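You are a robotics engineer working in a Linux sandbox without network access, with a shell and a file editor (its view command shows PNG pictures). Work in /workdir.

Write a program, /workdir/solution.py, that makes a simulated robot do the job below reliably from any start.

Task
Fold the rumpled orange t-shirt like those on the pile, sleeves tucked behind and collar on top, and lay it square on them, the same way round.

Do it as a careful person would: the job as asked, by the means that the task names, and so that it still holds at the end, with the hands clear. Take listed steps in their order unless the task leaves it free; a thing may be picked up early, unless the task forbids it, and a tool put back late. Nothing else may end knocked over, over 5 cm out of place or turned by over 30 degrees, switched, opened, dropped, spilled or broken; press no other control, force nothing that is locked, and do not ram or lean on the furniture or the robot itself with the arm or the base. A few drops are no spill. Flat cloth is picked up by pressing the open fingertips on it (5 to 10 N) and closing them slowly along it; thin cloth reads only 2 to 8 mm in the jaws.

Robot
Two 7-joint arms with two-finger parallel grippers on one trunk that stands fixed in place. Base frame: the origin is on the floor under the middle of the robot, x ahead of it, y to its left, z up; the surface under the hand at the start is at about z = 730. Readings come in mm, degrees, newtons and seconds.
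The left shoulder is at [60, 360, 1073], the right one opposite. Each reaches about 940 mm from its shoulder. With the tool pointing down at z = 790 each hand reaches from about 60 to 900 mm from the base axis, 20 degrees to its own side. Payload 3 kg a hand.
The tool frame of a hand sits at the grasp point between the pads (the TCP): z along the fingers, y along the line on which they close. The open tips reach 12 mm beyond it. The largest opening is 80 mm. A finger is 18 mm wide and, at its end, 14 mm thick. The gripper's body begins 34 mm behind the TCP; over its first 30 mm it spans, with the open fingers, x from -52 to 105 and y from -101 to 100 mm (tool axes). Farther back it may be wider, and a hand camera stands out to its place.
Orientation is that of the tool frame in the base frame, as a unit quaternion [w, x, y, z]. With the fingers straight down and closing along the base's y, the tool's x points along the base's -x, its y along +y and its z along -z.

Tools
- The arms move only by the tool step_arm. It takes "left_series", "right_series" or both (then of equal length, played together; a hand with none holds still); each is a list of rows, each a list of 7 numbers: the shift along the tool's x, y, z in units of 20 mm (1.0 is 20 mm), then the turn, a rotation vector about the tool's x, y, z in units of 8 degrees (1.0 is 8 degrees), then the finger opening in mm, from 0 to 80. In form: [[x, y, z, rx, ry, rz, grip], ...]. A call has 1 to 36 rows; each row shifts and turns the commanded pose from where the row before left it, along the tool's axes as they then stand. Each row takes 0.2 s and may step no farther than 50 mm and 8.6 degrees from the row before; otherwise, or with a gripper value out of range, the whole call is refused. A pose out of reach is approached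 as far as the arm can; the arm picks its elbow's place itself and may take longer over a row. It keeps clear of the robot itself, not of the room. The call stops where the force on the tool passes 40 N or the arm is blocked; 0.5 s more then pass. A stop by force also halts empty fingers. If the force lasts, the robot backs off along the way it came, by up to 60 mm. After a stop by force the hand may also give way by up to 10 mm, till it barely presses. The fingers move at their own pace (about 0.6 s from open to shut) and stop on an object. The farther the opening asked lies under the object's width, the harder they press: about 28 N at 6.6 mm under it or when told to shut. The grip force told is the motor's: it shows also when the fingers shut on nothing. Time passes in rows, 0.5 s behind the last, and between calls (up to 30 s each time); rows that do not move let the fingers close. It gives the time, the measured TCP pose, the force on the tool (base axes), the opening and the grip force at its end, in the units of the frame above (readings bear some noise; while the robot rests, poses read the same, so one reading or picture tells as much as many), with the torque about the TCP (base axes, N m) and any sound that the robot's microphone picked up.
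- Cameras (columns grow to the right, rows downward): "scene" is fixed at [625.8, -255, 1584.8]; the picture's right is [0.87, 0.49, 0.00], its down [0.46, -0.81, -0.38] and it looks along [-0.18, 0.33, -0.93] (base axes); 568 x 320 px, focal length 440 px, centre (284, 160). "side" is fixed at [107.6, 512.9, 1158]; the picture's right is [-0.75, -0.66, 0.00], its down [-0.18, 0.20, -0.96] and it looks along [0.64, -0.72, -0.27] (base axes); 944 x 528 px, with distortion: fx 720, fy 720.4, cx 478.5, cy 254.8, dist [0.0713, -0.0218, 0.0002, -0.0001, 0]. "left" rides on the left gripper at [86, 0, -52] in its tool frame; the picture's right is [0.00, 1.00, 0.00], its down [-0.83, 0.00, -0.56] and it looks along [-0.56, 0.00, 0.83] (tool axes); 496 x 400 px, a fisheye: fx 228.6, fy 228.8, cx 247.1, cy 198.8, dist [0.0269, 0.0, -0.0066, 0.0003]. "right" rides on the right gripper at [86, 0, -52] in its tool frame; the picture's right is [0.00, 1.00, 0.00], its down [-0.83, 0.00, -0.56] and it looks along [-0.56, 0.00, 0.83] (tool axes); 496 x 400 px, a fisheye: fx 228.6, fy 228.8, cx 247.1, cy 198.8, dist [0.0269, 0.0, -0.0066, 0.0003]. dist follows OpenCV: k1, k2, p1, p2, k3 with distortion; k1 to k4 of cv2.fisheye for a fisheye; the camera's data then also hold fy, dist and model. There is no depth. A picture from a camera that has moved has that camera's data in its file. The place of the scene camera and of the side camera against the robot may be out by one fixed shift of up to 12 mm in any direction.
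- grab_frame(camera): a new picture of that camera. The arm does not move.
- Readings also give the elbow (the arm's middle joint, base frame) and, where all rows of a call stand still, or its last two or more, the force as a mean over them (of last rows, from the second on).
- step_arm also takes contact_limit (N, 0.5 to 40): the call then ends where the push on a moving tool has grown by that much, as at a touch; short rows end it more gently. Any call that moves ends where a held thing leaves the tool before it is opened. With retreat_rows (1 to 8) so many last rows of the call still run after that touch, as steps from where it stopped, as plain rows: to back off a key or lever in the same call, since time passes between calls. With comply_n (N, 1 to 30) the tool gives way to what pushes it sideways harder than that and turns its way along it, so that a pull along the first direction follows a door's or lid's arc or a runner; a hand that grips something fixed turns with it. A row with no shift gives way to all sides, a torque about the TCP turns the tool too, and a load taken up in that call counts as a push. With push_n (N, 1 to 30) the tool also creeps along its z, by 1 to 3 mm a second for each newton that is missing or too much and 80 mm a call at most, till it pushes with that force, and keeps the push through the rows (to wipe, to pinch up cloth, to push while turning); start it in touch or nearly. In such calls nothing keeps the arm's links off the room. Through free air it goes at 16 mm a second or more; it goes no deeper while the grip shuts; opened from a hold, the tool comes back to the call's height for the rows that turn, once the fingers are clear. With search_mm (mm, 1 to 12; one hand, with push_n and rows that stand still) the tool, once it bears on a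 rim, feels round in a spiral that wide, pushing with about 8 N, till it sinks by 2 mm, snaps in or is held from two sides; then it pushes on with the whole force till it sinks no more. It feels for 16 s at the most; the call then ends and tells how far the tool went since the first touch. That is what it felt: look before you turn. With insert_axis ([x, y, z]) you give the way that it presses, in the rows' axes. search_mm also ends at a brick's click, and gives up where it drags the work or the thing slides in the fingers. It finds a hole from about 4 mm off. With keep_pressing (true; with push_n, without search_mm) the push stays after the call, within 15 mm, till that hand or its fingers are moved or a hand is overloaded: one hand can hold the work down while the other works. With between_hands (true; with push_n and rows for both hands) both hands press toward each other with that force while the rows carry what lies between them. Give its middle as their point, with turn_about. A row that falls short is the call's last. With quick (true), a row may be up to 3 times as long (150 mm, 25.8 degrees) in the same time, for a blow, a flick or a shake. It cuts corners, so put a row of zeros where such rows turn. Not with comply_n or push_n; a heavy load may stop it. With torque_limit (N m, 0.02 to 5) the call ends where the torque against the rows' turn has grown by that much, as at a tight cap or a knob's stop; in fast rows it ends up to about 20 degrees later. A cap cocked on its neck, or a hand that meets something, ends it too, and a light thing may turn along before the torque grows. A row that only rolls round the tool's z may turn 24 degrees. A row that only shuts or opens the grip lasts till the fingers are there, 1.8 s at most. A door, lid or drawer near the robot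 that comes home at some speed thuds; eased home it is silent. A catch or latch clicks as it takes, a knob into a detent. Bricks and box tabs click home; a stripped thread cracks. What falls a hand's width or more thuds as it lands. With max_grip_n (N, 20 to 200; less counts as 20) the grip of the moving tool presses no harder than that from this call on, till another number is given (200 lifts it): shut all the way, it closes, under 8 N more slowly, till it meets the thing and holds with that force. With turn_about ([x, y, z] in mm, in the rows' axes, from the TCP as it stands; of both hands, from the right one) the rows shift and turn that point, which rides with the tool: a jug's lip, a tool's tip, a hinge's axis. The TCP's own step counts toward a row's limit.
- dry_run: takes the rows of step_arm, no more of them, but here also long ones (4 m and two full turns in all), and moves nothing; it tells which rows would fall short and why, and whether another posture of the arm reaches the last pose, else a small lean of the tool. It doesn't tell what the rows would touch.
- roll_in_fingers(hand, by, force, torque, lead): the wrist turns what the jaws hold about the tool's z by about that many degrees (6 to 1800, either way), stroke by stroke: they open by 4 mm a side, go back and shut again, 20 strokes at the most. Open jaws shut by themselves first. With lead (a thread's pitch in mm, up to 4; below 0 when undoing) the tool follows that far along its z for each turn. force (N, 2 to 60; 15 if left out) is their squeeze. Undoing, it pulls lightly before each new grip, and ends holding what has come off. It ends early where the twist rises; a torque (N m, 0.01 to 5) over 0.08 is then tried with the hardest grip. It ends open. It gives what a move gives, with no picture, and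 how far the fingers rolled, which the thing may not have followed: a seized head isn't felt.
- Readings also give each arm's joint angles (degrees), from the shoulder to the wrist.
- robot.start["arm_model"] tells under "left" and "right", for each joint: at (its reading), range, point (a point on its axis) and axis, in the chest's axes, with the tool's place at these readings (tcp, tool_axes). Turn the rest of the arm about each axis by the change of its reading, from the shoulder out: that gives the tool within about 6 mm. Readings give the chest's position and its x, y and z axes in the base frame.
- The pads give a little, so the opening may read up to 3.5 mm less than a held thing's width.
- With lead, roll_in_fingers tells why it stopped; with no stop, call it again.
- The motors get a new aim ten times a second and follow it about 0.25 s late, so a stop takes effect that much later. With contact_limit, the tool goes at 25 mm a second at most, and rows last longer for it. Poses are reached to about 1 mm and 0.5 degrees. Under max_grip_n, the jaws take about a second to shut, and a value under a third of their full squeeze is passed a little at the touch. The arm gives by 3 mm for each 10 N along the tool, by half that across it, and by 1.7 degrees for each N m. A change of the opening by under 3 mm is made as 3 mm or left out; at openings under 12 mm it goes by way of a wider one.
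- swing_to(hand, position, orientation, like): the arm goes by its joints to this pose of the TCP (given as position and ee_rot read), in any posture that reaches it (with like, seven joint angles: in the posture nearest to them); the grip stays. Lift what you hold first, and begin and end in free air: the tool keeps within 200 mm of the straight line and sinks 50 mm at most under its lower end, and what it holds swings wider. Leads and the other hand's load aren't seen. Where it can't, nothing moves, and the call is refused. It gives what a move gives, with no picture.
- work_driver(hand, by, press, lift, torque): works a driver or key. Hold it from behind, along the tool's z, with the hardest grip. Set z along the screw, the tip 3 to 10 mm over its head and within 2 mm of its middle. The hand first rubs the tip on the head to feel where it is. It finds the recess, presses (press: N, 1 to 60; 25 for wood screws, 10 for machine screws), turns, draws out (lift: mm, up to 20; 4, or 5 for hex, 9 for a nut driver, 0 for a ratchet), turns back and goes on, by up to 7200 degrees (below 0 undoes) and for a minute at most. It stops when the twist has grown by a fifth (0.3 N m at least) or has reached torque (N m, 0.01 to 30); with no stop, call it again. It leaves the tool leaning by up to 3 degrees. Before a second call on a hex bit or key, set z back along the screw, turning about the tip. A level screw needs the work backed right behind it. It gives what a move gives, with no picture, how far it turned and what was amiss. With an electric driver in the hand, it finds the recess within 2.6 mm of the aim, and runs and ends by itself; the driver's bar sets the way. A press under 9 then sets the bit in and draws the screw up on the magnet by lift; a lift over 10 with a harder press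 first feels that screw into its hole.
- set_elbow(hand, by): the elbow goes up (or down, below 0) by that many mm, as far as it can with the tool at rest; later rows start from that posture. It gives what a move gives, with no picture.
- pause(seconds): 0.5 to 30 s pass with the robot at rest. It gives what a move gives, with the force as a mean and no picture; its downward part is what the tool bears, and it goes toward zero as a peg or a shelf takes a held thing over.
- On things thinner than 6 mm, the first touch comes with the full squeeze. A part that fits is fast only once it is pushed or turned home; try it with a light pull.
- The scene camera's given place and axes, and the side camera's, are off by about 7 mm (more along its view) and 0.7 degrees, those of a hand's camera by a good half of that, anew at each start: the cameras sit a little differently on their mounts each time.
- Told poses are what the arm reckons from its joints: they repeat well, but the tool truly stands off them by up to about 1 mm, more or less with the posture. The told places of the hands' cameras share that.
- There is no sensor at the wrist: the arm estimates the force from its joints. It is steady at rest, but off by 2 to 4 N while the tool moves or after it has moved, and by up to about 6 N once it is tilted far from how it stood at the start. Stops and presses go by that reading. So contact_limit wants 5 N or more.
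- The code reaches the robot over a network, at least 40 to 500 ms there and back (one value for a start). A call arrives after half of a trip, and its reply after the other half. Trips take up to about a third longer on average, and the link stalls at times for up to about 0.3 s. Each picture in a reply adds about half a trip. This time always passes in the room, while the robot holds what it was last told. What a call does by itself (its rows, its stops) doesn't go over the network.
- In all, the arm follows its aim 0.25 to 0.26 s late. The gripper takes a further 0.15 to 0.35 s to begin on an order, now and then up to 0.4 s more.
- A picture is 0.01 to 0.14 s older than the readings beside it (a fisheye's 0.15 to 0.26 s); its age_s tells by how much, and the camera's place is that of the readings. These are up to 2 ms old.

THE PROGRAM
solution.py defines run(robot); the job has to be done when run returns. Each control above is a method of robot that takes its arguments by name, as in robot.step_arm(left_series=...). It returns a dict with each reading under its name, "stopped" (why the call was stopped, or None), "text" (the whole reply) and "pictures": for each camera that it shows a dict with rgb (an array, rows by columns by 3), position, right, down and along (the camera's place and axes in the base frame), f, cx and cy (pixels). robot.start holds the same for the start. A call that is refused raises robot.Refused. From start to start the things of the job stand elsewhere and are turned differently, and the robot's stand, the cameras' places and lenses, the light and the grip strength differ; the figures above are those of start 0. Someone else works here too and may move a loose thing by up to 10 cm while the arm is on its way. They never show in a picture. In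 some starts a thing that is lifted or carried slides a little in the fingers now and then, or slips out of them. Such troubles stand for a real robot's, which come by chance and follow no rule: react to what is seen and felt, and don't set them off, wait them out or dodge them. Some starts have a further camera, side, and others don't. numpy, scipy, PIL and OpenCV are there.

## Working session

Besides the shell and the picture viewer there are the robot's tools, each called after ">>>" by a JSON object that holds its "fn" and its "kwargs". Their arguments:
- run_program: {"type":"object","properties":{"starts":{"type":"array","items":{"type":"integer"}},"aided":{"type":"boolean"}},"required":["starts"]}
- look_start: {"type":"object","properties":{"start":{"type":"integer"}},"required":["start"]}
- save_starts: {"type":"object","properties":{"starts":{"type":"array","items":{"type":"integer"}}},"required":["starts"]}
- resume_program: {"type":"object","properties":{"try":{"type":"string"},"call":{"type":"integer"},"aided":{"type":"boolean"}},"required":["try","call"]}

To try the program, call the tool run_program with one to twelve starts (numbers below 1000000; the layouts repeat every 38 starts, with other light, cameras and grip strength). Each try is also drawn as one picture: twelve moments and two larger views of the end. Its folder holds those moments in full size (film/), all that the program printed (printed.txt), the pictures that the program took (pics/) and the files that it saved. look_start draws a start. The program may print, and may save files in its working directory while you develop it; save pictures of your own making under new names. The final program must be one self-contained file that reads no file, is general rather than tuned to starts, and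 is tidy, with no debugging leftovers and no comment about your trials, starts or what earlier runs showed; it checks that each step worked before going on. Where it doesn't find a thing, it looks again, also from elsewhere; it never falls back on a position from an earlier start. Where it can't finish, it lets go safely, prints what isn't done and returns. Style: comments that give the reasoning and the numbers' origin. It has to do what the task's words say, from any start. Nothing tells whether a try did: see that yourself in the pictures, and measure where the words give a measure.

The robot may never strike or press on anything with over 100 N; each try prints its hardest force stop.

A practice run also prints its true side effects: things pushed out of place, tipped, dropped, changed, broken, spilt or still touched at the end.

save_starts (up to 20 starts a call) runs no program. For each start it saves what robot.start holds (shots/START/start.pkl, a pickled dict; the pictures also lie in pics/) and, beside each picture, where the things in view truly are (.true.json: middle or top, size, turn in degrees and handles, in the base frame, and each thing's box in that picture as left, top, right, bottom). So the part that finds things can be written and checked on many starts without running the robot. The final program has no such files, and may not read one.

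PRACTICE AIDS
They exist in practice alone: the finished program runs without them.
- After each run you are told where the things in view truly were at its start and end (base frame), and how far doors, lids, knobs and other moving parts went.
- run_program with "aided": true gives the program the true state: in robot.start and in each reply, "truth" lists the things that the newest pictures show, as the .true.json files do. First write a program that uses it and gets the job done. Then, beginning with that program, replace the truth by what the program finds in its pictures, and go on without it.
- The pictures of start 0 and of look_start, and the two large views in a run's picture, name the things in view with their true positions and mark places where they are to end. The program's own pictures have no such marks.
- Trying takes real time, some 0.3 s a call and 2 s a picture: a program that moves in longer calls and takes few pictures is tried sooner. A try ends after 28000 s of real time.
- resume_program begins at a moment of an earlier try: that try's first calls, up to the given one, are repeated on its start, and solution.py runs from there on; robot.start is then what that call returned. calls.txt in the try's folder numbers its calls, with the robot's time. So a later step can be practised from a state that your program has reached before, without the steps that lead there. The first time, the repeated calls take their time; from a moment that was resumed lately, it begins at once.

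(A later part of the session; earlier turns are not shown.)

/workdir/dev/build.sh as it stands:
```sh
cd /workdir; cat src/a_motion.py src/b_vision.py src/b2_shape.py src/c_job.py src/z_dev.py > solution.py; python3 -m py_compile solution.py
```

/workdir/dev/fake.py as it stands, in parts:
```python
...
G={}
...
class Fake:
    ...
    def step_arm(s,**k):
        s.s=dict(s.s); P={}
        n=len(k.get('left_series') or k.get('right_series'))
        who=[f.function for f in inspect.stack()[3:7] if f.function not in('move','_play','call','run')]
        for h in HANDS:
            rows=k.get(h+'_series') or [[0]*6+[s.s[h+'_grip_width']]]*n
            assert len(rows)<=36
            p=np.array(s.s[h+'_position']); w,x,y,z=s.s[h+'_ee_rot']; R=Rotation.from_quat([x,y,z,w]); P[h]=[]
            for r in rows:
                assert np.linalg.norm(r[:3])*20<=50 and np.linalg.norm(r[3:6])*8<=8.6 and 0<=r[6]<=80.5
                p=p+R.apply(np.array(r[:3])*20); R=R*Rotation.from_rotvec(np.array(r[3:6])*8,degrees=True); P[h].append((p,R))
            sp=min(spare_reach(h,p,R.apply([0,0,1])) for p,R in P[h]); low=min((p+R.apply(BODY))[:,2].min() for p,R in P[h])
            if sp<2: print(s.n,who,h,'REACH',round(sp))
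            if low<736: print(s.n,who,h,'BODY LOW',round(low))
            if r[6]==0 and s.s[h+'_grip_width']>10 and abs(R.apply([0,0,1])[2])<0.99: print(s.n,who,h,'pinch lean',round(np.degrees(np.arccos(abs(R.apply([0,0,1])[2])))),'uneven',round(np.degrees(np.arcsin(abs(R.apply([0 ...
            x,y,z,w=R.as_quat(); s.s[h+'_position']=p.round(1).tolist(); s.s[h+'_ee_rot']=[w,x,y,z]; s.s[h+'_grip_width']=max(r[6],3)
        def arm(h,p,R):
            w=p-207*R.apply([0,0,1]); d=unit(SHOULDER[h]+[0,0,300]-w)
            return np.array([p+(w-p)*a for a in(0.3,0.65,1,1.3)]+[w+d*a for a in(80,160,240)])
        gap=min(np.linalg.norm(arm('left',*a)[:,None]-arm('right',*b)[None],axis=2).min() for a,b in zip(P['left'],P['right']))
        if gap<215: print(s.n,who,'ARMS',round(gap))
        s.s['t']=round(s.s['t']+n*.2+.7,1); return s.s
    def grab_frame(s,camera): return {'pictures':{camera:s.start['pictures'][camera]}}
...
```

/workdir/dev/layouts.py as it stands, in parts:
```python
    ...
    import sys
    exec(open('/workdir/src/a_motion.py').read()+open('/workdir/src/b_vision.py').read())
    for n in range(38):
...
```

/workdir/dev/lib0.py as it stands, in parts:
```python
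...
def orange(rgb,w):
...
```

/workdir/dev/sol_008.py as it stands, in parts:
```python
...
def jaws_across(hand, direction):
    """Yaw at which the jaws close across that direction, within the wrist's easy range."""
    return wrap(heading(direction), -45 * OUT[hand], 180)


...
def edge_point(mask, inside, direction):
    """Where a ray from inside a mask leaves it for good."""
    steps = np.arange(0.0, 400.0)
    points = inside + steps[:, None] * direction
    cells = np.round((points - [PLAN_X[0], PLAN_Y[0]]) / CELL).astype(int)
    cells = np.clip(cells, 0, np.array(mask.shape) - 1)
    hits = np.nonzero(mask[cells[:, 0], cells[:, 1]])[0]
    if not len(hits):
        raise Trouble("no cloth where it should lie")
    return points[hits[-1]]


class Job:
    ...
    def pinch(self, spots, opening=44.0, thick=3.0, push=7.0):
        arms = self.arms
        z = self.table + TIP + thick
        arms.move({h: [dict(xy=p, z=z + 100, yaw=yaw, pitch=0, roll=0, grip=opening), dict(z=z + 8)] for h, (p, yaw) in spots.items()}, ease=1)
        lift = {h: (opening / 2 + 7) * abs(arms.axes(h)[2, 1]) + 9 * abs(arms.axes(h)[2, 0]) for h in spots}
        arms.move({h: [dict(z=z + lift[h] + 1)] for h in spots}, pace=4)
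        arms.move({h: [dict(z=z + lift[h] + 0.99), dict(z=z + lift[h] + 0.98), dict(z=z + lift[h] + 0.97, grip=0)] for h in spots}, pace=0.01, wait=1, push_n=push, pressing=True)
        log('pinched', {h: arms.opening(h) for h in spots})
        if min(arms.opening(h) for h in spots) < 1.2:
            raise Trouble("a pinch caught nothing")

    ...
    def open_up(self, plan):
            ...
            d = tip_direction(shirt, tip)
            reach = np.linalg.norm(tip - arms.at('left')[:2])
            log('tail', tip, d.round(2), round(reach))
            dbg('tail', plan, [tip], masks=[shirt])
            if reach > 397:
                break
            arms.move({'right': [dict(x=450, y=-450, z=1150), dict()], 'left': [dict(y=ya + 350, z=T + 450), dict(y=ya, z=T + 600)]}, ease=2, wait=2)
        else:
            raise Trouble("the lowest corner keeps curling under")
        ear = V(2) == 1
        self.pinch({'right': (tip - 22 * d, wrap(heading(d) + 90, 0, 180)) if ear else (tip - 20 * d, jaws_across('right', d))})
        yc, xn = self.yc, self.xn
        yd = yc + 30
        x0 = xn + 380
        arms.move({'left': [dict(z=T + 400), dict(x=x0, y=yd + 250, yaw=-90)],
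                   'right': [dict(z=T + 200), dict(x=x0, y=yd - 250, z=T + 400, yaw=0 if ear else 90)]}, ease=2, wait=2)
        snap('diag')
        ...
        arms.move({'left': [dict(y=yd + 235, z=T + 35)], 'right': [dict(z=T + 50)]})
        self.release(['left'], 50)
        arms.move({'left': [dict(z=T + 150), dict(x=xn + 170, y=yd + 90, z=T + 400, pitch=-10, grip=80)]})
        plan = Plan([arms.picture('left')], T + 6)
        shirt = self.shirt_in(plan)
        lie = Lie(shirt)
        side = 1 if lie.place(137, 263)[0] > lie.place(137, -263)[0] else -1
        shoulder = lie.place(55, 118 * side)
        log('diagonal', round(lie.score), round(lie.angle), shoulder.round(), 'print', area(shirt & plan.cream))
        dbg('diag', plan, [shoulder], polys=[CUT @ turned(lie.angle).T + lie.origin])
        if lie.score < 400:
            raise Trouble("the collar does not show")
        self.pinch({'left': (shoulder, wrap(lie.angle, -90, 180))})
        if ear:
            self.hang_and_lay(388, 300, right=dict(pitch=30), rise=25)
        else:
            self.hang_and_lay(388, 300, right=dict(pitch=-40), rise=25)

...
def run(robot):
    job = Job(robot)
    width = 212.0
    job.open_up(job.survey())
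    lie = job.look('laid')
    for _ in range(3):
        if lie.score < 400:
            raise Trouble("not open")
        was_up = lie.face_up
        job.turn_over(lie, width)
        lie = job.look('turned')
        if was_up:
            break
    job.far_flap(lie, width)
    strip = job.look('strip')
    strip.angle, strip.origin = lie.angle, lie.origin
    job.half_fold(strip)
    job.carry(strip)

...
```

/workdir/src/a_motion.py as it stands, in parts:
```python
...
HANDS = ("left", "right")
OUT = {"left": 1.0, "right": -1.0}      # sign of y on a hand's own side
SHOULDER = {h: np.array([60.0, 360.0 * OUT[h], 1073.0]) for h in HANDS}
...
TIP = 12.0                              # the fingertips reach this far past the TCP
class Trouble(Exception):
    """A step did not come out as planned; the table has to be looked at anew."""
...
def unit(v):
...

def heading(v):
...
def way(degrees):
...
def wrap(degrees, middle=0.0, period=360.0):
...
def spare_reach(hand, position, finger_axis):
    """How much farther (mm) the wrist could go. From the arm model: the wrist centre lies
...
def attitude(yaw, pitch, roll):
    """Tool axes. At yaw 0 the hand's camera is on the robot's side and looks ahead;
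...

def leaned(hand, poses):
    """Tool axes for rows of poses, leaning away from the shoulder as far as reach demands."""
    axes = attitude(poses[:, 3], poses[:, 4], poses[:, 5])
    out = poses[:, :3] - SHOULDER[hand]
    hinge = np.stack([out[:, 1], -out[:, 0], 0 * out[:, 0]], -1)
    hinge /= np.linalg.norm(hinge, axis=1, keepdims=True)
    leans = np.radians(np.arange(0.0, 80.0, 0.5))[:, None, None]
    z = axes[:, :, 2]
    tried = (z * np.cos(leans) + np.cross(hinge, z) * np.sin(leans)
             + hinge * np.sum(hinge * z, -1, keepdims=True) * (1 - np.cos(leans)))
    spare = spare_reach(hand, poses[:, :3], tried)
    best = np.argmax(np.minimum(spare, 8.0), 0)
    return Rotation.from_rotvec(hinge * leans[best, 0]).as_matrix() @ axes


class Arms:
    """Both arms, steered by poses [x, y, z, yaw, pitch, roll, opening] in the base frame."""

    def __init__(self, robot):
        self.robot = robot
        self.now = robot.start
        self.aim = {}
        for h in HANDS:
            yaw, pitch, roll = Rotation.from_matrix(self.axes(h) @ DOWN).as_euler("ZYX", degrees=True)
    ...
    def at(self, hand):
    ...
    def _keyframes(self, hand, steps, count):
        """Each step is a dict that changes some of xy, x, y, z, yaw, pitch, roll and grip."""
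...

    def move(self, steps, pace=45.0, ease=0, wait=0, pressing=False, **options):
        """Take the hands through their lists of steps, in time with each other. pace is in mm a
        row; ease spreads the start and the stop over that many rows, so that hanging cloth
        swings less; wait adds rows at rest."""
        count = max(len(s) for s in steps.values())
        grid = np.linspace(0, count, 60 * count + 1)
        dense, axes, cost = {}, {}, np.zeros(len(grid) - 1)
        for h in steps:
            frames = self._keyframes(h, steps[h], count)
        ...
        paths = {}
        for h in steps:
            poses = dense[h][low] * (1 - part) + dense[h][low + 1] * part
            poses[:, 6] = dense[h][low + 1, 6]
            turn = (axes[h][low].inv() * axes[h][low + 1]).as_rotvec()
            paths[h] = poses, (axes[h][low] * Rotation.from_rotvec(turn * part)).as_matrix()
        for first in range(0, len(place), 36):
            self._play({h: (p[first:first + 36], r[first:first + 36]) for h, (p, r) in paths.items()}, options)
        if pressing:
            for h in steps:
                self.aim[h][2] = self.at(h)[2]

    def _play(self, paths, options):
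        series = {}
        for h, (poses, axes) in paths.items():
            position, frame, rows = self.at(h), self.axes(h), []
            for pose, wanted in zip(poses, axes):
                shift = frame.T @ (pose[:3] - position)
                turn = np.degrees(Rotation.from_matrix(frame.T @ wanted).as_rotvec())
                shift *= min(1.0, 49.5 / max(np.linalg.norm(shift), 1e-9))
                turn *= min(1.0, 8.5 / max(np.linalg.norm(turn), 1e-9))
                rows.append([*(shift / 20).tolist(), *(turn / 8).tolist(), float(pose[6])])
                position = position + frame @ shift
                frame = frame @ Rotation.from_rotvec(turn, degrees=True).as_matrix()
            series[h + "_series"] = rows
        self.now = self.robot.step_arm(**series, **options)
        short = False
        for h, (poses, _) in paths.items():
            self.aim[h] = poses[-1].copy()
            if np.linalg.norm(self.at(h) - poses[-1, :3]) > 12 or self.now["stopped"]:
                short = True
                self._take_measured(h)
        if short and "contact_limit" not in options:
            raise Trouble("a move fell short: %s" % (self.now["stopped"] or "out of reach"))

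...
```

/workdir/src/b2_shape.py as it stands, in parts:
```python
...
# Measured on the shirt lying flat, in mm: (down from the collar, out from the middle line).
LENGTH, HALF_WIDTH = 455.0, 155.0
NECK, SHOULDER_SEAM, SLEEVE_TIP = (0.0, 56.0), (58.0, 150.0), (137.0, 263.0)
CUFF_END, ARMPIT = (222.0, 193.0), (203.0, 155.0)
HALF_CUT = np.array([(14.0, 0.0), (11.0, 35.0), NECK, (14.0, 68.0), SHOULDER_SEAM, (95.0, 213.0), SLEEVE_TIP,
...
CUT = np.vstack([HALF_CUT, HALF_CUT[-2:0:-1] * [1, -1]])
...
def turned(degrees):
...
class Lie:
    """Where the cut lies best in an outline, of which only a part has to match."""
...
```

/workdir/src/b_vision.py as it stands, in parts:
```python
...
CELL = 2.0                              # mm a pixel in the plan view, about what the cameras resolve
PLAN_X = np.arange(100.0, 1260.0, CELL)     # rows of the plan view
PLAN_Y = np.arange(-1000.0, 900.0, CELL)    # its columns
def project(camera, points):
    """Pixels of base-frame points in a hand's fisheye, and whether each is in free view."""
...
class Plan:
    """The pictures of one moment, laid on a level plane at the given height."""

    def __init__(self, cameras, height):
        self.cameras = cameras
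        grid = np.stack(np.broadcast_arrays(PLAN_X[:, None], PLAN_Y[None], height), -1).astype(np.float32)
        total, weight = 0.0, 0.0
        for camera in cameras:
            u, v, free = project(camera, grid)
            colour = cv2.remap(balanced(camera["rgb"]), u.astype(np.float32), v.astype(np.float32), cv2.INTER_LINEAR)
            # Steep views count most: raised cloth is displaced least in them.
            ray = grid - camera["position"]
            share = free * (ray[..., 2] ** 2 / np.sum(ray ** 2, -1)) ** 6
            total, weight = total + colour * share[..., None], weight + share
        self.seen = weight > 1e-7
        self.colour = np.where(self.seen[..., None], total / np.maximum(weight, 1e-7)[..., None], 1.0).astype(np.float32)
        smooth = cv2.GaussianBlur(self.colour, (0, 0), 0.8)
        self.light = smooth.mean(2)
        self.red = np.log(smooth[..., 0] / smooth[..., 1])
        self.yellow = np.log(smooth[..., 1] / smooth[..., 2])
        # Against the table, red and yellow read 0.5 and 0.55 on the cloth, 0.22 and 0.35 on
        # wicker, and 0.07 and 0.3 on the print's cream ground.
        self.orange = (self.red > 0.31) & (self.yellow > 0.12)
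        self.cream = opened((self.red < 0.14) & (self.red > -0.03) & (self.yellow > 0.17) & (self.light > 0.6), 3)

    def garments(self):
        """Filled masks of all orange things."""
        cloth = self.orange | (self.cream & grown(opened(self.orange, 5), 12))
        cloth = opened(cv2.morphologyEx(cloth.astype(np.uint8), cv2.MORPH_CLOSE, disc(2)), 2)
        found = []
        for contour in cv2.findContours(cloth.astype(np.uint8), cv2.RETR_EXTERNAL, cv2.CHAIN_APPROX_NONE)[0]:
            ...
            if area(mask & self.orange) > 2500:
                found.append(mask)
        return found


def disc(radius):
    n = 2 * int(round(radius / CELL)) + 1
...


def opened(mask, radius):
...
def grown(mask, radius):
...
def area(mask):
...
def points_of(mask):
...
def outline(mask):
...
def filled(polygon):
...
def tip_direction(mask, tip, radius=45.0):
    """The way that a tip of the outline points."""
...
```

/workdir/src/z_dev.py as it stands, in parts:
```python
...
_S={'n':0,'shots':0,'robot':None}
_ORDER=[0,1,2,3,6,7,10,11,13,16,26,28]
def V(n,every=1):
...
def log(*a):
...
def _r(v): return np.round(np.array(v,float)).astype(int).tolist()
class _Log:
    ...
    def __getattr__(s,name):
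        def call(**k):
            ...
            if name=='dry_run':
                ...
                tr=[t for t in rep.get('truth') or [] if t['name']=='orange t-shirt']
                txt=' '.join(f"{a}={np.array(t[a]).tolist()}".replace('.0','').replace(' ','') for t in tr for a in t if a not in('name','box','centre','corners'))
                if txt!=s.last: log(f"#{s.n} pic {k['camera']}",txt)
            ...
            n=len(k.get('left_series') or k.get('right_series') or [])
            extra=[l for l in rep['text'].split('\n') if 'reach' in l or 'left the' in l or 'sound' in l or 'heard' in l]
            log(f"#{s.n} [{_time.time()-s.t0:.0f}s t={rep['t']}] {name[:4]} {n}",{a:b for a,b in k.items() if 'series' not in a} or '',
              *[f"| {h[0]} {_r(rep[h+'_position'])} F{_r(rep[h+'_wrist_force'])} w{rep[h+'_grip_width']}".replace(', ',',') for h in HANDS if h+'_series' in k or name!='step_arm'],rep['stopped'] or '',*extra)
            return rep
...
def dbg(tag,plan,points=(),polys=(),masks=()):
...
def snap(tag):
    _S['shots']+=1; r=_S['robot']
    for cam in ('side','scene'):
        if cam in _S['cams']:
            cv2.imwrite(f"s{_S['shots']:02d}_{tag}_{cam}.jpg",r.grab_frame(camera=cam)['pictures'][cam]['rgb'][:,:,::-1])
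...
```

```bash
cd /workdir && python3 - <<'E'
import re
s=open('src/a_motion.py').read()
old=s[s.index('def leaned(hand, poses):'):s.index('class Arms:')]
new='''def ease_of_reach(hand, position, finger_axis):
    """Zero where the wrist is neither stretched out nor folded up, else the mm that are missing.
    The elbow's range lets the wrist come no nearer to the shoulder than 212 mm."""
    spare = spare_reach(hand, position, finger_axis)
    return np.minimum(spare - 8.0, 0.0) + np.minimum(719.0 - spare - 228.0, 0.0)


def leaned(hand, poses):
    """Tool axes for rows of poses, leaning to or from the shoulder as far as reach demands."""
    axes = attitude(poses[:, 3], poses[:, 4], poses[:, 5])
    out = poses[:, :3] - SHOULDER[hand]
    hinge = np.stack([out[:, 1], -out[:, 0], 0 * out[:, 0]], -1)
    hinge /= np.linalg.norm(hinge, axis=1, keepdims=True)
    leans = np.radians(sorted(np.arange(-60.0, 80.0, 0.5), key=abs))[:, None, None]
    z = axes[:, :, 2]
    tried = (z * np.cos(leans) + np.cross(hinge, z) * np.sin(leans)
             + hinge * np.sum(hinge * z, -1, keepdims=True) * (1 - np.cos(leans)))
    best = np.argmax(ease_of_reach(hand, poses[:, :3], tried), 0)
    return Rotation.from_rotvec(hinge * leans[best, 0]).as_matrix() @ axes


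def level_pitch(hand, position, yaw, wanted=0.0):
    """The pitch nearest to the wanted one that brings a spot in reach with both fingertips level.
    Beyond 22 degrees the hand's camera would touch the table."""
    pitches = np.array(sorted(np.arange(-35.0, 22.5), key=lambda p: abs(p - wanted)))
    axes = attitude(yaw + 0 * pitches, pitches, 0 * pitches)
    return pitches[np.argmax(ease_of_reach(hand, np.asarray(position), axes[:, :, 2]))]


'''
s=s.replace(old,new)
open('src/a_motion.py','w').write(s)

s=open('src/b_vision.py').read()
s=s.replace('''    def __init__(self, cameras, height):
        self.cameras = cameras''','''    def __init__(self, cameras, height, screen=None):
        """screen: the corners of a box, behind which nothing counts as seen."""
        self.cameras = cameras''')
s=s.replace('''            u, v, free = project(camera, grid)
''','''            u, v, free = project(camera, grid)
            if screen is not None:
                eye = np.asarray(camera["position"])
                shade = eye[:2] + (screen - eye)[:, :2] * ((height - eye[2]) / (screen[:, 2:] - eye[2]))
                free &= ~filled(cv2.convexHull(shade.astype(np.float32))[:, 0])
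''')
s=s.replace('''def disc(radius):''','''    def prints(self):
        """Middle and heading (toward the collar) of each whole print: an oval of about 112 x 143 mm,
        lying across the chest, with a green dot on the collar's side."""
        ground = cv2.morphologyEx(self.cream.astype(np.uint8), cv2.MORPH_CLOSE, disc(8))
        found = []
        for contour in cv2.findContours(ground, cv2.RETR_EXTERNAL, cv2.CHAIN_APPROX_NONE)[0]:
            if cv2.contourArea(contour) * CELL ** 2 < 5000:
                continue
            oval = cv2.fillConvexPoly(np.zeros_like(ground), cv2.convexHull(contour), 1) > 0
            green = points_of(oval & (self.red < -0.15) & (self.yellow > 0.05))
            if 8500 < area(oval) < 17000 and len(green) > 10:
                points = points_of(oval)
                middle = points.mean(0)
                by_dot = heading(green.mean(0) - middle)
                by_oval = wrap(heading(np.linalg.eigh(np.cov(points.T))[1][:, 0]), by_dot, 180)
                # A slanting view shears the two headings opposite ways, so their mean holds.
                found.append((middle, (by_dot + by_oval) / 2 + 1.3))
        return found


def disc(radius):''').replace('''        return found


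    def prints''','''        return found

    def prints''')
open('src/b_vision.py','w').write(s)

s=open('src/b2_shape.py').read()
s=s.replace('LENGTH, HALF_WIDTH = 455.0, 155.0','LENGTH, HALF_WIDTH = 468.0, 175.0').replace('(137.0, 263.0)','(137.0, 266.0)').replace('CUFF_END, ARMPIT = (222.0, 193.0), (203.0, 155.0)','CUFF_END, ARMPIT = (221.0, 198.0), (203.0, 164.0)')
open('src/b2_shape.py','w').write(s)
E
cat > src/c_job.py <<'E'

# ---------------------------------------------------------------- the job

TABLE = 730.0
PILE_TOP = TABLE + 41.0                 # two folded shirts
PILE_SIZE = np.array([244.0, 215.0])
WIDTH = 206.0                           # of the folded shirt; those on the pile show 205 to 210


def jaws_across(hand, direction):
    """Yaw at which the jaws close across that direction, within the wrist's easy range."""
    return wrap(heading(direction), -45 * OUT[hand], 180)


def edge_point(mask, inside, direction):
    """Where a ray from inside a mask leaves it for good."""
    points = inside + np.arange(0.0, 400.0)[:, None] * direction
    cells = np.round((points - [PLAN_X[0], PLAN_Y[0]]) / CELL).astype(int)
    cells = np.clip(cells, 0, np.array(mask.shape) - 1)
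    hits = np.nonzero(mask[cells[:, 0], cells[:, 1]])[0]
    if not len(hits):
        raise Trouble("no cloth where it should lie")
    return points[hits[-1]]


class Frame:
    """Axes of something that lies on the table: along its length, and across to the left of that."""

    def __init__(self, origin, angle):
        self.origin, self.angle = np.asarray(origin, float), float(angle)
        self.along, self.across = way(angle), way(angle + 90)

    def place(self, along, across):
        return self.origin + along * self.along + across * self.across

    def local(self, points):
        return (np.asarray(points) - self.origin) @ turned(self.angle)

    def box(self, size):
        return np.array([self.place(i * size[0] / 2, j * size[1] / 2) for i, j in ((1, 1), (1, -1), (-1, -1), (-1, 1))])


def find_pile(cameras):
    """The pile by its print, which lies 57 mm from its middle and 10 mm under its highest point.
    A shirt that lies open shows a print too, but has more cloth round it."""
    plan = Plan(cameras, PILE_TOP - 10)
    piles = [Frame(middle + 57 * way(angle) - 4 * way(angle + 90), angle) for middle, angle in plan.prints()]

    def crowded(pile):
        ring = filled(pile.box(PILE_SIZE + 110)) & ~filled(pile.box(PILE_SIZE + 50))
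        return area(ring & plan.orange) / area(ring)

    piles = [p for p in piles if crowded(p) < 0.35]
    return min(piles, key=crowded) if piles else None


def side_line(frame, mask, side, stations):
    """How far out the cloth reaches on that side, at each station along the frame."""
    return np.array([frame.local(edge_point(mask, frame.place(s, 0), side * frame.across))[1] for s in stations])


class Job:
    def __init__(self, robot):
        self.arms = Arms(robot)

    # ------------------------------------------------------------ looking

    def overview(self, x, y, z=400.0):
        arms = self.arms
        arms.move({h: [dict(z=max(arms.aim[h][2], TABLE + 110)),
                       dict(x=x, y=y + 200 * OUT[h], z=TABLE + z, yaw=-90 * OUT[h], pitch=-5, roll=0, grip=80)] for h in HANDS})
        return [arms.picture(h) for h in HANDS]

    def survey(self):
        arms, T = self.arms, TABLE
        arms.move({h: [dict(x=480, y=-70 + 260 * OUT[h], z=T + 490, yaw=0, pitch=-5, roll=0, grip=80)] for h in HANDS})
        ahead = [arms.picture(h) for h in HANDS]
        inward = self.overview(500, 0, 470)
        plan = Plan(inward, T)
        band = (PLAN_Y > -250) & (PLAN_Y < 250)
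        rises = np.mean((plan.light[6:] > 1.07 * plan.light[:-6])[:, band] & (plan.seen[:-6] & ~plan.orange[:-6] & ~plan.orange[6:])[:, band], 1)
        rows = np.nonzero((rises > 0.55) & (PLAN_X[3:-3] < 600))[0]
        self.near = PLAN_X[3 + rows[-1]] - 17
        self.pile = find_pile(ahead[1:]) or find_pile(inward[1:]) or find_pile(ahead[:1])
        if self.pile is None:
            raise Trouble("the pile does not show")
        pile_left = self.pile.box(PILE_SIZE)[:, 1].max()
        plan = Plan(ahead + inward, T + 65)
        wicker = opened(cv2.morphologyEx(((plan.yellow > 0.18) & (plan.red > 0.08)).astype(np.uint8), cv2.MORPH_CLOSE, disc(8)), 20)
        wicker &= (PLAN_X[:, None] > self.near + 400) & (PLAN_X[:, None] < self.near + 680) & (PLAN_Y > pile_left + 380) & ~grown(np.any(plan.garments(), 0), 30)
        self.basket = points_of(wicker)[:, 1].min() if area(wicker) > 5000 else 600.0
        self.yc = max(pile_left + 36 + LENGTH / 2, min(self.basket - 190, 30))
        self.xn = max(self.near + 28, 370)
        log('near', self.near, 'pile', self.pile.origin.round(), round(self.pile.angle, 1), 'left', round(pile_left), 'basket', self.basket, 'yc', round(self.yc), 'xn', self.xn)
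        dbg('survey', plan, masks=[wicker], polys=[self.pile.box(PILE_SIZE)])
        return ahead + inward

    def shirt_in(self, cameras, height=4.0):
        corners = self.pile.box(PILE_SIZE + 8)
        plan = Plan(cameras, TABLE + height, np.vstack([np.column_stack([corners, [z] * 4]) for z in (TABLE, PILE_TOP - 6)]))
        things = plan.garments()
        if not things:
            raise Trouble("the shirt does not show")
        return plan, opened(max(things, key=area), 5)

    def look(self, tag):
        plan, shirt = self.shirt_in(self.overview(self.xn + 130, self.yc))
        lie = Lie(shirt)
        lie.face_up = area(shirt & plan.cream) > 2500
        log(tag, 'score', round(lie.score), 'angle', round(lie.angle, 1), lie.origin.round(), 'up', lie.face_up)
        dbg(tag, plan, polys=[CUT @ turned(lie.angle).T + lie.origin])
        return lie

    # ------------------------------------------------------------ handling

    def pinch(self, spots, opening=44.0, surface=TABLE + 3.0, scoop=(0.0, 0.0), pitch=None, approach=True):
        """Press the open fingertips on the cloth and close them. spots: place and yaw for each hand."""
        arms = self.arms
        z = surface + TIP
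        pitch = {h: level_pitch(h, [*p, z], yaw, (pitch or {}).get(h, 0.0)) for h, (p, yaw) in spots.items()}
        down = {h: dict(xy=p, yaw=yaw, pitch=pitch[h], roll=0, grip=opening) for h, (p, yaw) in spots.items()}
        arms.move({h: [dict(down[h], z=z + 100)] * approach + [dict(down[h], z=z + 12)] for h in spots}, ease=1)
        for attempt in range(2):
            low = {h: z + 1 + (opening / 2 + 7) * abs(arms.axes(h)[2, 1]) + 9 * abs(arms.axes(h)[2, 0]) for h in spots}
            arms.move({h: [dict(xy=spots[h][0], z=low[h], grip=opening)] for h in spots}, pace=6)
            rows = {h: [dict(), dict()] + [dict(xy=p + np.multiply(scoop, k)) for k in (0.5, 1.0) if np.any(scoop)] + [dict(grip=0), dict()] for h, (p, _) in spots.items()}
            try:
                arms.rows(rows, push_n=7.0)
            except Trouble as trouble:
                log('pinch trouble', trouble)
            log('pinched', {h: arms.opening(h) for h in spots})
            if min(arms.opening(h) for h in spots) > 1.2 and not arms.now['stopped']:
                return
            arms.move({h: [dict(z=z + 14, grip=opening)] for h in spots})
        raise Trouble("a pinch caught nothing")

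    def release(self, hands, opening=36.0):
        self.arms.move({h: [dict(grip=opening)] for h in hands})

    def draw_out(self, tip, direction, middle):
        """The left hand lifts the shirt by a tip and lays its lowest end out on the table."""
        arms, T = self.arms, TABLE
        arms.move({'right': [dict(x=450, y=-450, z=1150, yaw=90)]})
        self.pinch({'left': (tip - 20 * direction, jaws_across('left', direction))})
        xw, ya = max(self.near + 180, 450), max(self.pile.box(PILE_SIZE)[:, 1].max() + 70, -150)
        arms.move({'left': [dict(xy=(tip + middle) / 2, z=T + 250, pitch=0), dict(x=xw, y=ya, z=T + 600, yaw=0)]}, ease=2, wait=2)
        for yaw, enough in ((0, 390), (-170, 385), (-40, 372), (20, 350)):
            arms.move({'left': [dict(y=ya + 20, z=T + 560, yaw=yaw), dict(y=ya + 190, z=T + 495), dict(y=ya + 480, z=T + 290)],
                       'right': [dict(), dict(), dict(x=xw, y=ya + 60, z=T + 330, yaw=90, pitch=-15)]}, ease=2)
            plan, shirt = self.shirt_in([arms.picture('right')])
            rim = outline(shirt)
            rim = rim[rim[:, 1] < arms.at('left')[1] - 150]
            tail = rim[np.argmax(np.linalg.norm(rim - arms.at('left')[:2], axis=1))]
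            reach = np.linalg.norm(tail - arms.at('left')[:2])
            log('tail', tail, round(reach))
            dbg('tail', plan, [tail], masks=[shirt])
            if reach > enough:
                return tail, tip_direction(shirt, tail), min(reach, 408)
            arms.move({'right': [dict(x=450, y=-450, z=1150), dict()], 'left': [dict(y=ya + 350, z=T + 450), dict(y=ya, z=T + 600)]}, ease=2, wait=2)
        raise Trouble("the lowest corner keeps curling under")

    def open_up(self, cameras):
        arms, T = self.arms, TABLE
        plan, heap = self.shirt_in(cameras, 8)
        rim = outline(heap)
        middle = points_of(heap).mean(0)
        tip = rim[np.argmax((rim - middle)[:, 1] + 0.5 * np.linalg.norm(rim - middle, axis=1))]
        dbg('heap', plan, [tip], masks=[heap])
        tail, d, reach = self.draw_out(tip, tip_direction(heap, tip), middle)
        self.pinch({'right': (tail - 22 * d, wrap(heading(d) + 90, 0, 180))})
        yc, xn = self.yc, self.xn
        yd, half = yc + 30, (reach + 92) / 2
        x0 = min(xn + 380, 890)
        arms.move({'left': [dict(z=T + 400), dict(x=x0, y=yd + half, yaw=-90)],
                   'right': [dict(z=T + 200, pitch=0), dict(x=x0, y=yd - half, z=T + 400, yaw=0)]}, ease=2, wait=2)
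        arms.move({h: [dict(x=x0 - 110, z=T + 335), dict(x=xn + 10, z=T + 70)] for h in HANDS}, ease=2)
        arms.move({'left': [dict(y=yd + half - 15, z=T + 35)], 'right': [dict(z=T + 50)]})
        self.release(['left'], 50)
        arms.move({'left': [dict(z=T + 150), dict(x=xn + 170, y=yd + 90, z=T + 400, pitch=-10, grip=80)]})
        plan, shirt = self.shirt_in([arms.picture('left')], 6)
        lie = Lie(shirt)
        side = 1 if lie.place(*SLEEVE_TIP)[0] > lie.place(SLEEVE_TIP[0], -SLEEVE_TIP[1])[0] else -1
        shoulder = lie.place(55, 118 * side)
        log('diagonal', round(lie.score), round(lie.angle), shoulder.round(), 'print', area(shirt & plan.cream))
        dbg('diag', plan, [shoulder], polys=[CUT @ turned(lie.angle).T + lie.origin])
        if lie.score < 380:
            raise Trouble("the collar does not show")
        self.pinch({'left': (shoulder, wrap(lie.angle, -90, 180))})
        self.hang_and_lay(reach - 8, 55, right=dict(pitch=30), rise=25)

    def hang_and_lay(self, span, top, right={}, rise=0.0, tilt=0.0):
        arms, T, xn = self.arms, TABLE, self.xn
        drop = 385.0
        y = {'left': self.yc + LENGTH / 2 - top, 'right': self.yc + LENGTH / 2 - top - span}
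        x0 = min(xn + 450, *(60 + np.sqrt(885 ** 2 - (y[h] - SHOULDER[h][1]) ** 2) for h in HANDS))
        dz = {'left': 0.0, 'right': rise}
        more = {'left': {}, 'right': right}
        arms.move({h: [dict(z=T + 130), dict(x=x0 - 130, y=y[h], z=T + drop + 20 + dz[h], **{**dict(yaw=-90 * OUT[h], pitch=0), **more[h]}), dict(x=x0)] for h in HANDS}, ease=2, wait=3)
        snap('hang')
        arms.move({h: [dict(x=x0 - 110, z=T + drop - 50 + dz[h]), dict(x=xn + 45, z=T + 50 + dz[h] / 2, pitch=more[h].get('pitch', 0) / 2),
                       dict(x=xn + 8 - dz[h] / 2, z=T + 28, roll=tilt * OUT[h], pitch=0)] for h in HANDS}, ease=2)
        self.release(HANDS)

    def turn_over(self, lie):
        side = 1 if lie.place(0, 100)[0] > lie.place(0, -100)[0] else -1
        along, out = way(lie.angle), way(lie.angle + 90 * side)
        t = WIDTH / 2 + 7 if lie.face_up else 128.0
        top = edge_point(lie.mask, lie.place(150, t * side), -along)
        rim = outline(lie.mask)
        corner = rim[np.argmax(rim @ unit(along + 0.8 * out))]
        hem = edge_point(lie.mask, corner - (HALF_WIDTH - t) * out - 100 * along, along)
        log('turn_over top', lie.local(top).round(), 'corner', lie.local(corner).round(), 'hem', lie.local(hem).round())
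        top, hem = top + 15 * along, hem - 15 * along
        self.pinch({h: (p, wrap(lie.angle, -90 * OUT[h], 180)) for h, p in zip(HANDS, (top, hem))}, opening=36)
        span = np.linalg.norm(hem - top) + (0, 6, 12)[V(3)]
        log('span', round(span))
        self.hang_and_lay(span, lie.local(top)[0], tilt=22.0)

    def far_flap(self, lie):
        arms, T = self.arms, TABLE
        frame = Frame(lie.origin, lie.angle)            # along runs to the hem, across away from the robot
        stations = np.arange(70.0, 441.0, 37.0)
        near = side_line(frame, lie.mask, -1, stations)
        slope, offset = np.polyfit(stations, near, 1)
        log('near edge', near.round().tolist())
        frame = Frame(frame.place(0, offset + WIDTH / 2), frame.angle + np.degrees(slope))
        rim = outline(lie.mask)
        corner = rim[np.argmax(rim @ unit(frame.along + 0.8 * frame.across))]
        tip = rim[np.argmax(rim @ frame.across)]
        log('corner', frame.local(corner).round(), 'tip', frame.local(tip).round())
        opening = 36.0
        inner = {'left': tip - 34 * frame.across - 2 * frame.along, 'right': corner - 38 * frame.across - 16 * frame.along}
        scoop = (0.0, 1.0)[V(2)]
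        self.pinch({h: (inner[h] + opening / 2 * frame.across, wrap(frame.angle, -90 * OUT[h], 180)) for h in HANDS},
                   opening=opening, scoop=-scoop * opening / 2 * frame.across)
        steps = {}
        for h, loop, height in zip(HANDS, (16.0, 11.0), (26.0, 30.0)):
            s, t = frame.local(inner[h])
            start, goal = t + (1 - scoop) * opening / 2, WIDTH - t + loop
            middle, r = (start + goal) / 2, (start - goal) / 2
            steps[h] = [dict(xy=frame.place(s, middle + r * np.cos(a)), z=T + 16 + (height - 16) * a / np.pi + (0.7 * r + 5) * np.sin(a), roll=20 * OUT[h] * a / np.pi)
                        for a in np.linspace(0, np.pi, 9)[1:]]
        arms.move(steps, pace=30, ease=1)
        snap('flap')
        self.release(HANDS, 30)
        if V(2, 2):
            arms.move({h: [dict(xy=arms.aim[h][:2] - 30 * frame.across, z=arms.aim[h][2] + 6)] for h in HANDS}, pace=15)
        return frame

    def half_fold(self, frame):
        arms, T = self.arms, TABLE
        plan, strip = self.shirt_in(self.overview(self.xn + 110, self.yc), 10)
        stations = np.array([60.0, 100.0, 150.0, 230.0, 320.0, 380.0, 435.0])
        near, far = (side_line(frame, strip, side, stations) for side in (-1, 1))
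        slope, offset = np.polyfit(stations, (near + far) / 2, 1)
        log('strip', near.round().tolist(), far.round().tolist(), 'widths', (far - near).round().tolist())
        frame = Frame(frame.place(0, offset), frame.angle + np.degrees(slope))
        frame = Frame(frame.place(np.percentile(frame.local(points_of(strip))[:, 0], 0.1), 0), frame.angle)
        dbg('strip', plan, [frame.origin], masks=[strip])
        opening, aside = 36.0, max(np.mean((far - near)[-2:]) / 2 - 19, 82)
        t = {'left': aside, 'right': -aside}
        hem = {h: frame.local(edge_point(strip, frame.place(300, t[h]), frame.along))[0] for h in HANDS}
        log('hem', hem)
        yaw = {'left': frame.angle - 90, 'right': frame.angle + 90}
        spots = {h: (frame.place(hem[h] - 28 + opening / 2, t[h]), yaw[h]) for h in HANDS}
        scoop = (0.0, 1.0)[V(2)]
        # Both wrists come in leaning to their own sides, which keeps the left forearm off the right hand.
        arms.move({h: [dict(xy=spots[h][0] + [0, 130 * OUT[h]], z=T + 200, yaw=yaw[h], pitch=0, roll=15, grip=opening),
                       dict(xy=spots[h][0], z=T + 90, roll=15, pitch=15 if h == 'right' else 0)] for h in HANDS})
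        self.pinch(spots, opening, TABLE + 5, -scoop * opening / 2 * frame.along, pitch={'right': 15}, approach=False)
        snap('hem')
        steps = {}
        for h in HANDS:
            start, goal = frame.local(arms.aim[h][:2])[0], 28 + (0, 20)[V(2, 6)]
            middle, r = (start + goal) / 2, (start - goal) / 2
            high = (0.9, 0.7)[V(2, 3)]
            steps[h] = [dict(xy=frame.place(middle + r * np.cos(a), t[h]), z=T + 18 + 24 * a / np.pi + high * r * np.sin(a), roll=min(15, 18 * a), pitch=arms.aim[h][4] * (1 - a / np.pi))
                        for a in np.linspace(0, np.pi, 9)[1:]]
        arms.move(steps, pace=30, ease=1)
        snap('half')
        self.release(HANDS, 30)
        if V(2, 2):
            arms.move({h: [dict(xy=arms.aim[h][:2] - 28 * frame.along, z=arms.aim[h][2] + 6)] for h in HANDS}, pace=15)
        arms.move({h: [dict(z=T + 110), dict(y=arms.aim[h][1] + 130 * OUT[h] - 60, z=T + 200)] for h in HANDS})
        return frame

    def carry(self, frame):
        arms, T = self.arms, TABLE
        plan, bundle = self.shirt_in(self.overview(self.xn + 110, self.yc + 60, 350), 18)
        points = frame.local(points_of(bundle))
        s1 = np.percentile(points[:, 0], 99.5)
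        t = np.mean(np.percentile(points[points[:, 0] > s1 - 70, 1], [1, 99]))
        fold = edge_point(bundle, frame.place(100, t), frame.along)
        log('bundle', np.percentile(points, [0.3, 99.7], axis=0).round().tolist())
        dbg('bundle', plan, [fold], masks=[bundle])
        arms.move({'left': [dict(x=450, y=560, z=T + 380)], 'right': [dict(xy=self.pile.origin + [0, -30], z=T + 330, yaw=90, pitch=-20)]})
        picture = arms.picture('right')
        pile = find_pile([picture])
        if pile is None:
            raise Trouble("the pile does not show")
        self.pile = pile
        log('pile', pile.origin.round(), round(pile.angle, 1))
        dbg('pile', Plan([picture], PILE_TOP - 10), polys=[pile.box(PILE_SIZE)])
        bite, opening = (30, 44, 22)[V(3, 4)], 60
        self.pinch({'right': (fold - (bite - opening / 2) * frame.along, frame.angle + 90)}, opening=opening, surface=T + 6)
        Z, u = PILE_TOP, pile.along
        start = arms.aim['right'][:2].copy()
        arms.move({'right': [dict(xy=start - 10 * frame.along, z=T + 90, pitch=0), dict(xy=start - 50 * frame.along, z=T + 200), dict(xy=start - 70 * frame.along, z=T + 260), dict(z=Z + 285),
                             dict(xy=pile.place(150, 0), yaw=wrap(pile.angle + 90, 90)), dict(z=Z + 262)]}, pace=35, ease=2, wait=3)
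        snap('carry')
        arms.move({'right': [dict(xy=pile.place(100, 0), z=Z + 235, roll=-6), dict(xy=pile.place(40, 0), z=Z + 200, roll=-15), dict(xy=pile.place(-40, 0), z=Z + 125, roll=-27),
                             dict(xy=pile.place(-80, 0), z=Z + 60, roll=-35), dict(xy=pile.place(-98, 0), z=Z + 30)]}, pace=25, ease=1)
        snap('placed')
        self.release(['right'], 44)
        arms.move({'right': [dict(xy=pile.place(-130, 0), z=Z + 80), dict(xy=pile.origin + [0, -30], z=T + 330, yaw=90, pitch=-20, roll=0, grip=80)]})
        dbg('end', Plan([arms.picture('right')], T + 65), polys=[pile.box(PILE_SIZE)])
        snap('end')


def run(robot):
    job = Job(robot)
    job.open_up(job.survey())
    lie = job.look('laid')
    for _ in range(3):
        if lie.score < 380:
            raise Trouble("not open")
        was_up = lie.face_up
        job.turn_over(lie)
        lie = job.look('turned')
        if was_up:
            break
    job.carry(job.half_fold(job.far_flap(lie)))
E
python3 - <<'E'
s=open('/workdir/src/a_motion.py').read()
s=s.replace("def move(self, steps, pace=45.0, ease=0, wait=0, pressing=False, **options):","def move(self, steps, pace=45.0, ease=0, wait=0, **options):")
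old=s[s.index("        if pressing:"):s.index("    def _play(")]
new='''
    def rows(self, steps, **options):
        """Play the steps as they are, one to a row, and go on from the height where they end."""
        paths = {}
        for h in steps:
            poses = self._keyframes(h, steps[h], len(steps[h]))[1:]
            paths[h] = poses, leaned(h, poses)
        self._play(paths, options)
        for h in steps:
            self.aim[h][2] = self.at(h)[2]

'''
s=s.replace(old,new)
open('/workdir/src/a_motion.py','w').write(s)
s=open('/workdir/src/z_dev.py').read()
s=s.replace("w{rep[h+'_grip_width']}\"","w{rep[h+'_grip_width']} q{_r(rep[h+'_joint angles'])}\"").replace("if a not in('name','box','centre','corners'))","if a not in('name','box','centre'))")
s=s.replace("extra=[l for l in rep['text'].split('\\n') if 'reach' in l or 'left the' in l or 'sound' in l or 'heard' in l]","extra=[l for l in rep['text'].split('\\n') if 'reach' in l or 'sound' in l or 'heard' in l]")
s=s.replace("    _S['shots']+=1; r=_S['robot']\n    for cam in ('side','scene'):\n        if cam in _S['cams']:","    _S['shots']+=1; r=_S['robot']\n    for cam in ('side','scene'):\n        if cam in _S['cams'] and (cam=='side' or tag!='hang'):")
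s=s.replace("_ORDER=[0,1,2,3,6,7,10,11,13,16,26,28]","_ORDER=[0,1,2,3,6,7,10,11,13,16,26,28]")
open('/workdir/src/z_dev.py','w').write(s)
E
cat > dev/fake_script.py <<'E'
class P:
    def __init__(s,cams,z,screen=None):
        s.cream=cream&False; s.cameras=[]; s.colour=np.ones(pile.shape+(3,))
G['Plan']=P; G['dbg']=lambda *a,**k:None; G['snap']=lambda *a:None
G['find_pile']=lambda cams:Frame(c,t['yaw']+90)
def survey(self):
    self.near=round((near-35)/50)*50+35; self.pile=G['find_pile'](0); pile_left=points_of(pile)[:,1].max(); self.basket=max(pile_left+480,80)
    self.yc=max(pile_left+36+LENGTH/2,min(self.basket-190,30)); self.xn=max(self.near+28,370); self.k=0
    self.overview(500,0,470)
    return []
def shirt_in(self,cams,height=0):
    plan=P(0,0)
    self.k+=1; k=self.k; T=lambda ang,o:CUT@turned(ang).T+o
    X=PLAN_X[:,None]; Y=PLAN_Y[None]
    if k==1: return plan,filled([hc+110*way(a) for a in range(0,360,20)])
    if k==2: l=self.arms.at('left')[:2]; return plan,filled([l,l+[100,-300],l+[0,-410],l+[-100,-300]])
    if k==3: return plan,filled(T(-135,[self.xn+240,self.yc+180]))&(X>self.xn)
    m=filled(T(-90,[self.xn+(125 if k<6 else 103),self.yc+234]))&(X>self.xn)
    if k==5: plan.cream|=m
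    if k>=7: m&=X<self.xn+206
    if k>=8: m&=Y>self.yc+5
    return plan,m
Job.survey=survey; Job.shirt_in=shirt_in
E
sed -i "s/s.s\['t'\]=round/s.s['left_joint angles']=s.s['right_joint angles']=[0]; s.s['t']=round/; s/if gap<215/if gap<150/" dev/fake.py
sh dev/build.sh && python3 dev/fake.py 0 2 6 10 11 13 28 2>&1 | cut -c1-150
```

```text
0 ['rows', 'pinch', 'half_fold'] right pinch lean 15 uneven 0
0 sim time 147.2
2 ['pinch', 'half_fold'] ARMS 142
2 ['pinch', 'half_fold'] ARMS 142
2 ['rows', 'pinch', 'half_fold'] right pinch lean 15 uneven 0
2 ['rows', 'pinch', 'half_fold'] ARMS 142
2 ['half_fold'] right BODY LOW 716
2 ['half_fold'] ARMS 114
2 ['release', 'half_fold'] right BODY LOW 716
2 ['half_fold'] right REACH -14
2 ['half_fold'] right BODY LOW 718
2 ['half_fold'] right REACH -4
2 sim time 154.0
6 ['pinch', 'half_fold'] ARMS 53
6 ['pinch', 'half_fold'] ARMS 53
6 ['rows', 'pinch', 'half_fold'] left pinch lean 40 uneven 7
6 ['rows', 'pinch', 'half_fold'] right pinch lean 15 uneven 0
6 ['rows', 'pinch', 'half_fold'] ARMS 54
6 ['half_fold'] ARMS 62
6 sim time 148.2
10 ['rows', 'pinch', 'half_fold'] right pinch lean 15 uneven 0
10 ['half_fold'] ARMS 148
10 ['release', 'half_fold'] ARMS 148
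10 ['half_fold'] ARMS 141
10 ['half_fold'] ARMS 138
10 ['carry'] right BODY LOW 702
10 sim time 157.5
11 ['rows', 'pinch', 'far_flap'] left pinch lean 22 uneven 1
11 ['pinch', 'half_fold'] ARMS 146
11 ['pinch', 'half_fold'] ARMS 146
11 ['rows', 'pinch', 'half_fold'] right pinch lean 15 uneven 0
11 ['rows', 'pinch', 'half_fold'] ARMS 144
11 ['half_fold'] ARMS 131
11 ['release', 'half_fold'] ARMS 131
11 ['half_fold'] ARMS 126
11 ['half_fold'] ARMS 124
11 sim time 152.8
13 ['pinch', 'half_fold'] ARMS 53
13 ['pinch', 'half_fold'] ARMS 53
13 ['rows', 'pinch', 'half_fold'] left pinch lean 40 uneven 7
13 ['rows', 'pinch', 'half_fold'] right pinch lean 15 uneven 0
13 ['rows', 'pinch', 'half_fold'] ARMS 54
13 ['half_fold'] ARMS 62
13 sim time 149.2
28 ['rows', 'pinch', 'half_fold'] right pinch lean 15 uneven 0
28 ['half_fold'] ARMS 121
28 ['release', 'half_fold'] ARMS 121
28 ['half_fold'] ARMS 114
28 ['half_fold'] ARMS 110
28 sim time 149.4
```

```bash
cd /workdir && python3 - <<'E'
s=open('src/a_motion.py').read()
s=s.replace('''    leans = np.radians(sorted(np.arange(-60.0, 80.0, 0.5), key=abs))[:, None, None]
    z = axes[:, :, 2]
''','''    z = axes[:, :, 2]
    hinge[spare_reach(hand, poses[:, :3], z) > 250] *= -1
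    leans = np.radians(np.arange(0.0, 70.0, 0.5))[:, None, None]
''')
open('src/a_motion.py','w').write(s)
s=open('src/c_job.py').read()
s=s.replace('''        self.yc = max(pile_left + 36 + LENGTH / 2, min(self.basket - 190, 30))
        self.xn = max(self.near + 28, 370)
''','''        self.settle(pile_left)
''')
s=s.replace('''    def shirt_in(self, cameras''','''    def settle(self, pile_left):
        self.xn = max(self.near + 28, 370 if self.basket > 150 else 335)
        least = -across_reach(self.xn + WIDTH - 18, 790) + LENGTH / 2 - 12
        self.yc = max(pile_left + 36 + LENGTH / 2, np.clip(self.basket - 190, least, least + 30))

    def shirt_in(self, cameras''')
s=s.replace('''def edge_point(''','''def across_reach(x, radius):
    """How far past the robot's middle a hand gets at that x, within that radius of its shoulder."""
    return np.sqrt(radius ** 2 - (x - SHOULDER["left"][0]) ** 2) - SHOULDER["left"][1]


def edge_point(''')
s=s.replace('''        snap('hem')
        steps = {}
        for h in HANDS:
            start, goal = frame.local(arms.aim[h][:2])[0], 28 + (0, 20)[V(2, 6)]
''','''        snap('hem')
        steps = {}
        x, y = frame.place(30, t['right'])
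        pull = max(y - across_reach(x, 835), 0)
        if pull > 0:
            arms.move({h: [dict(z=T + 62), dict(xy=arms.aim[h][:2] + (pull + 8) * frame.along)] for h in HANDS}, pace=20)
            frame = Frame(frame.place(pull, 0), frame.angle)
            log('pulled', round(pull))
        for h in HANDS:
            start, goal = frame.local(arms.aim[h][:2])[0] + 8 * (pull > 0), 28 + (0, 20)[V(2, 6)]
''')
s=s.replace("for a in np.linspace(0, np.pi, 9)[1:]]\n        arms.move(steps, pace=30, ease=1)\n        snap('half')","for a in np.linspace(0, np.pi, 9)[1:]]\n        arms.move(steps, pace=30, ease=1)\n        snap('half')")
s=s.replace("dict(y=arms.aim[h][1] + 130 * OUT[h] - 60, z=T + 200)","dict(y=arms.aim[h][1] + (100 if h == 'left' else -200), z=T + 200)")
s=s.replace("arms.move({h: [dict(z=T + 110), dict(y=","arms.move({h: [dict(y=arms.aim[h][1] + 10 * OUT[h], z=T + 110), dict(y=")
old=s[s.index("        bite, opening = (30, 44, 22)"):s.index("        dbg('end'")]
new='''        bite, opening = (30, 44, 22)[V(3, 4)], 60
        cramped = np.linalg.norm(pile.place(-100, 0) - SHOULDER['right'][:2]) < 300
        hand = 'left' if cramped and np.linalg.norm(pile.place(150, 0) - SHOULDER['left'][:2]) < 850 else 'right'
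        if hand == 'left':
            arms.move({'right': [dict(x=330, y=-780, z=T + 420)]})
        k = OUT[hand]
        self.pinch({hand: (fold - (bite - opening / 2) * frame.along, frame.angle - 90 * k)}, opening=opening, surface=T + 6)
        Z = PILE_TOP
        start = arms.aim[hand][:2].copy()
        arms.move({hand: [dict(xy=start - 10 * frame.along, z=T + 90, pitch=0), dict(xy=start - 50 * frame.along, z=T + 200), dict(xy=start - 70 * frame.along, z=T + 260), dict(z=Z + 285),
                          dict(xy=pile.place(150, 0), yaw=wrap(pile.angle) - 90 * k), dict(z=Z + 262)]}, pace=35, ease=2, wait=3)
        snap('carry')
        arms.move({hand: [dict(xy=pile.place(s, 0), z=Z + z, roll=k * roll) for s, z, roll in ((100, 235, 6), (40, 200, 15), (-40, 125, 27), (-80, 60, 35), (-98, 30, 35))]}, pace=25, ease=1)
        snap('placed')
        self.release([hand], 44)
        arms.move({hand: [dict(xy=pile.place(-125, 0), z=Z + 85), dict(xy=pile.origin + [0, 30 * k], z=T + 330, yaw=-90 * k, pitch=-20, roll=0, grip=80)]})
'''
s=s.replace(old,new).replace("dbg('end', Plan([arms.picture('right')]","dbg('end', Plan([arms.picture(hand)]")
open('src/c_job.py','w').write(s)
s=open('dev/fake_script.py').read()
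s=s.replace("self.yc=max(pile_left+36+LENGTH/2,min(self.basket-190,30)); self.xn=max(self.near+28,370);","self.settle(pile_left); print('  xn,yc',self.xn,round(self.yc));").replace("max(pile_left+480,80)","{6:80,13:130}.get(n,max(pile_left+480,180))")
open('dev/fake_script.py','w').write(s)
E
sh dev/build.sh && python3 dev/fake.py 0 1 2 3 6 7 10 11 13 16 17 26 28 2>&1 | grep -v 'lean 15 uneven 0' | cut -c1-150
```

```text
  xn,yc 370 24
0 sim time 147.2
  xn,yc 463 68
1 ['half_fold'] ARMS 139
1 ['release', 'half_fold'] ARMS 139
1 ['half_fold'] ARMS 147
1 sim time 150.4
  xn,yc 463 218
2 ['pinch', 'half_fold'] ARMS 142
2 ['pinch', 'half_fold'] ARMS 142
2 ['rows', 'pinch', 'half_fold'] ARMS 142
2 ['half_fold'] ARMS 139
2 ['half_fold'] ARMS 120
2 ['release', 'half_fold'] ARMS 129
2 ['half_fold'] ARMS 141
2 ['half_fold'] ARMS 145
2 sim time 154.9
  xn,yc 370 -1
3 sim time 149.2
  xn,yc 335 -58
6 ['rows', 'pinch', 'half_fold'] right pinch lean 10 uneven 0
6 sim time 147.8
  xn,yc 413 104
7 ['half_fold'] ARMS 134
7 ['release', 'half_fold'] ARMS 134
7 ['half_fold'] ARMS 141
7 sim time 149.0
  xn,yc 370 72
10 ['half_fold'] ARMS 148
10 ['release', 'half_fold'] ARMS 148
10 ['half_fold'] ARMS 141
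10 ['half_fold'] ARMS 149
10 sim time 151.9
  xn,yc 513 140
11 ['rows', 'pinch', 'far_flap'] left pinch lean 20 uneven 1
11 ['pinch', 'half_fold'] ARMS 146
11 ['pinch', 'half_fold'] ARMS 146
11 ['rows', 'pinch', 'half_fold'] ARMS 144
11 ['half_fold'] ARMS 143
11 ['half_fold'] ARMS 129
11 ['release', 'half_fold'] ARMS 129
11 ['half_fold'] ARMS 127
11 ['half_fold'] ARMS 136
11 sim time 154.5
  xn,yc 363 -37
13 sim time 149.6
  xn,yc 413 6
16 sim time 147.6
  xn,yc 370 -1
17 sim time 147.8
  xn,yc 370 152
26 ['half_fold'] ARMS 130
26 ['release', 'half_fold'] ARMS 130
26 ['half_fold'] ARMS 123
26 ['half_fold'] ARMS 129
26 sim time 148.6
  xn,yc 370 192
28 ['half_fold'] ARMS 121
28 ['release', 'half_fold'] ARMS 121
28 ['half_fold'] ARMS 114
28 ['half_fold'] ARMS 120
28 sim time 152.3
```

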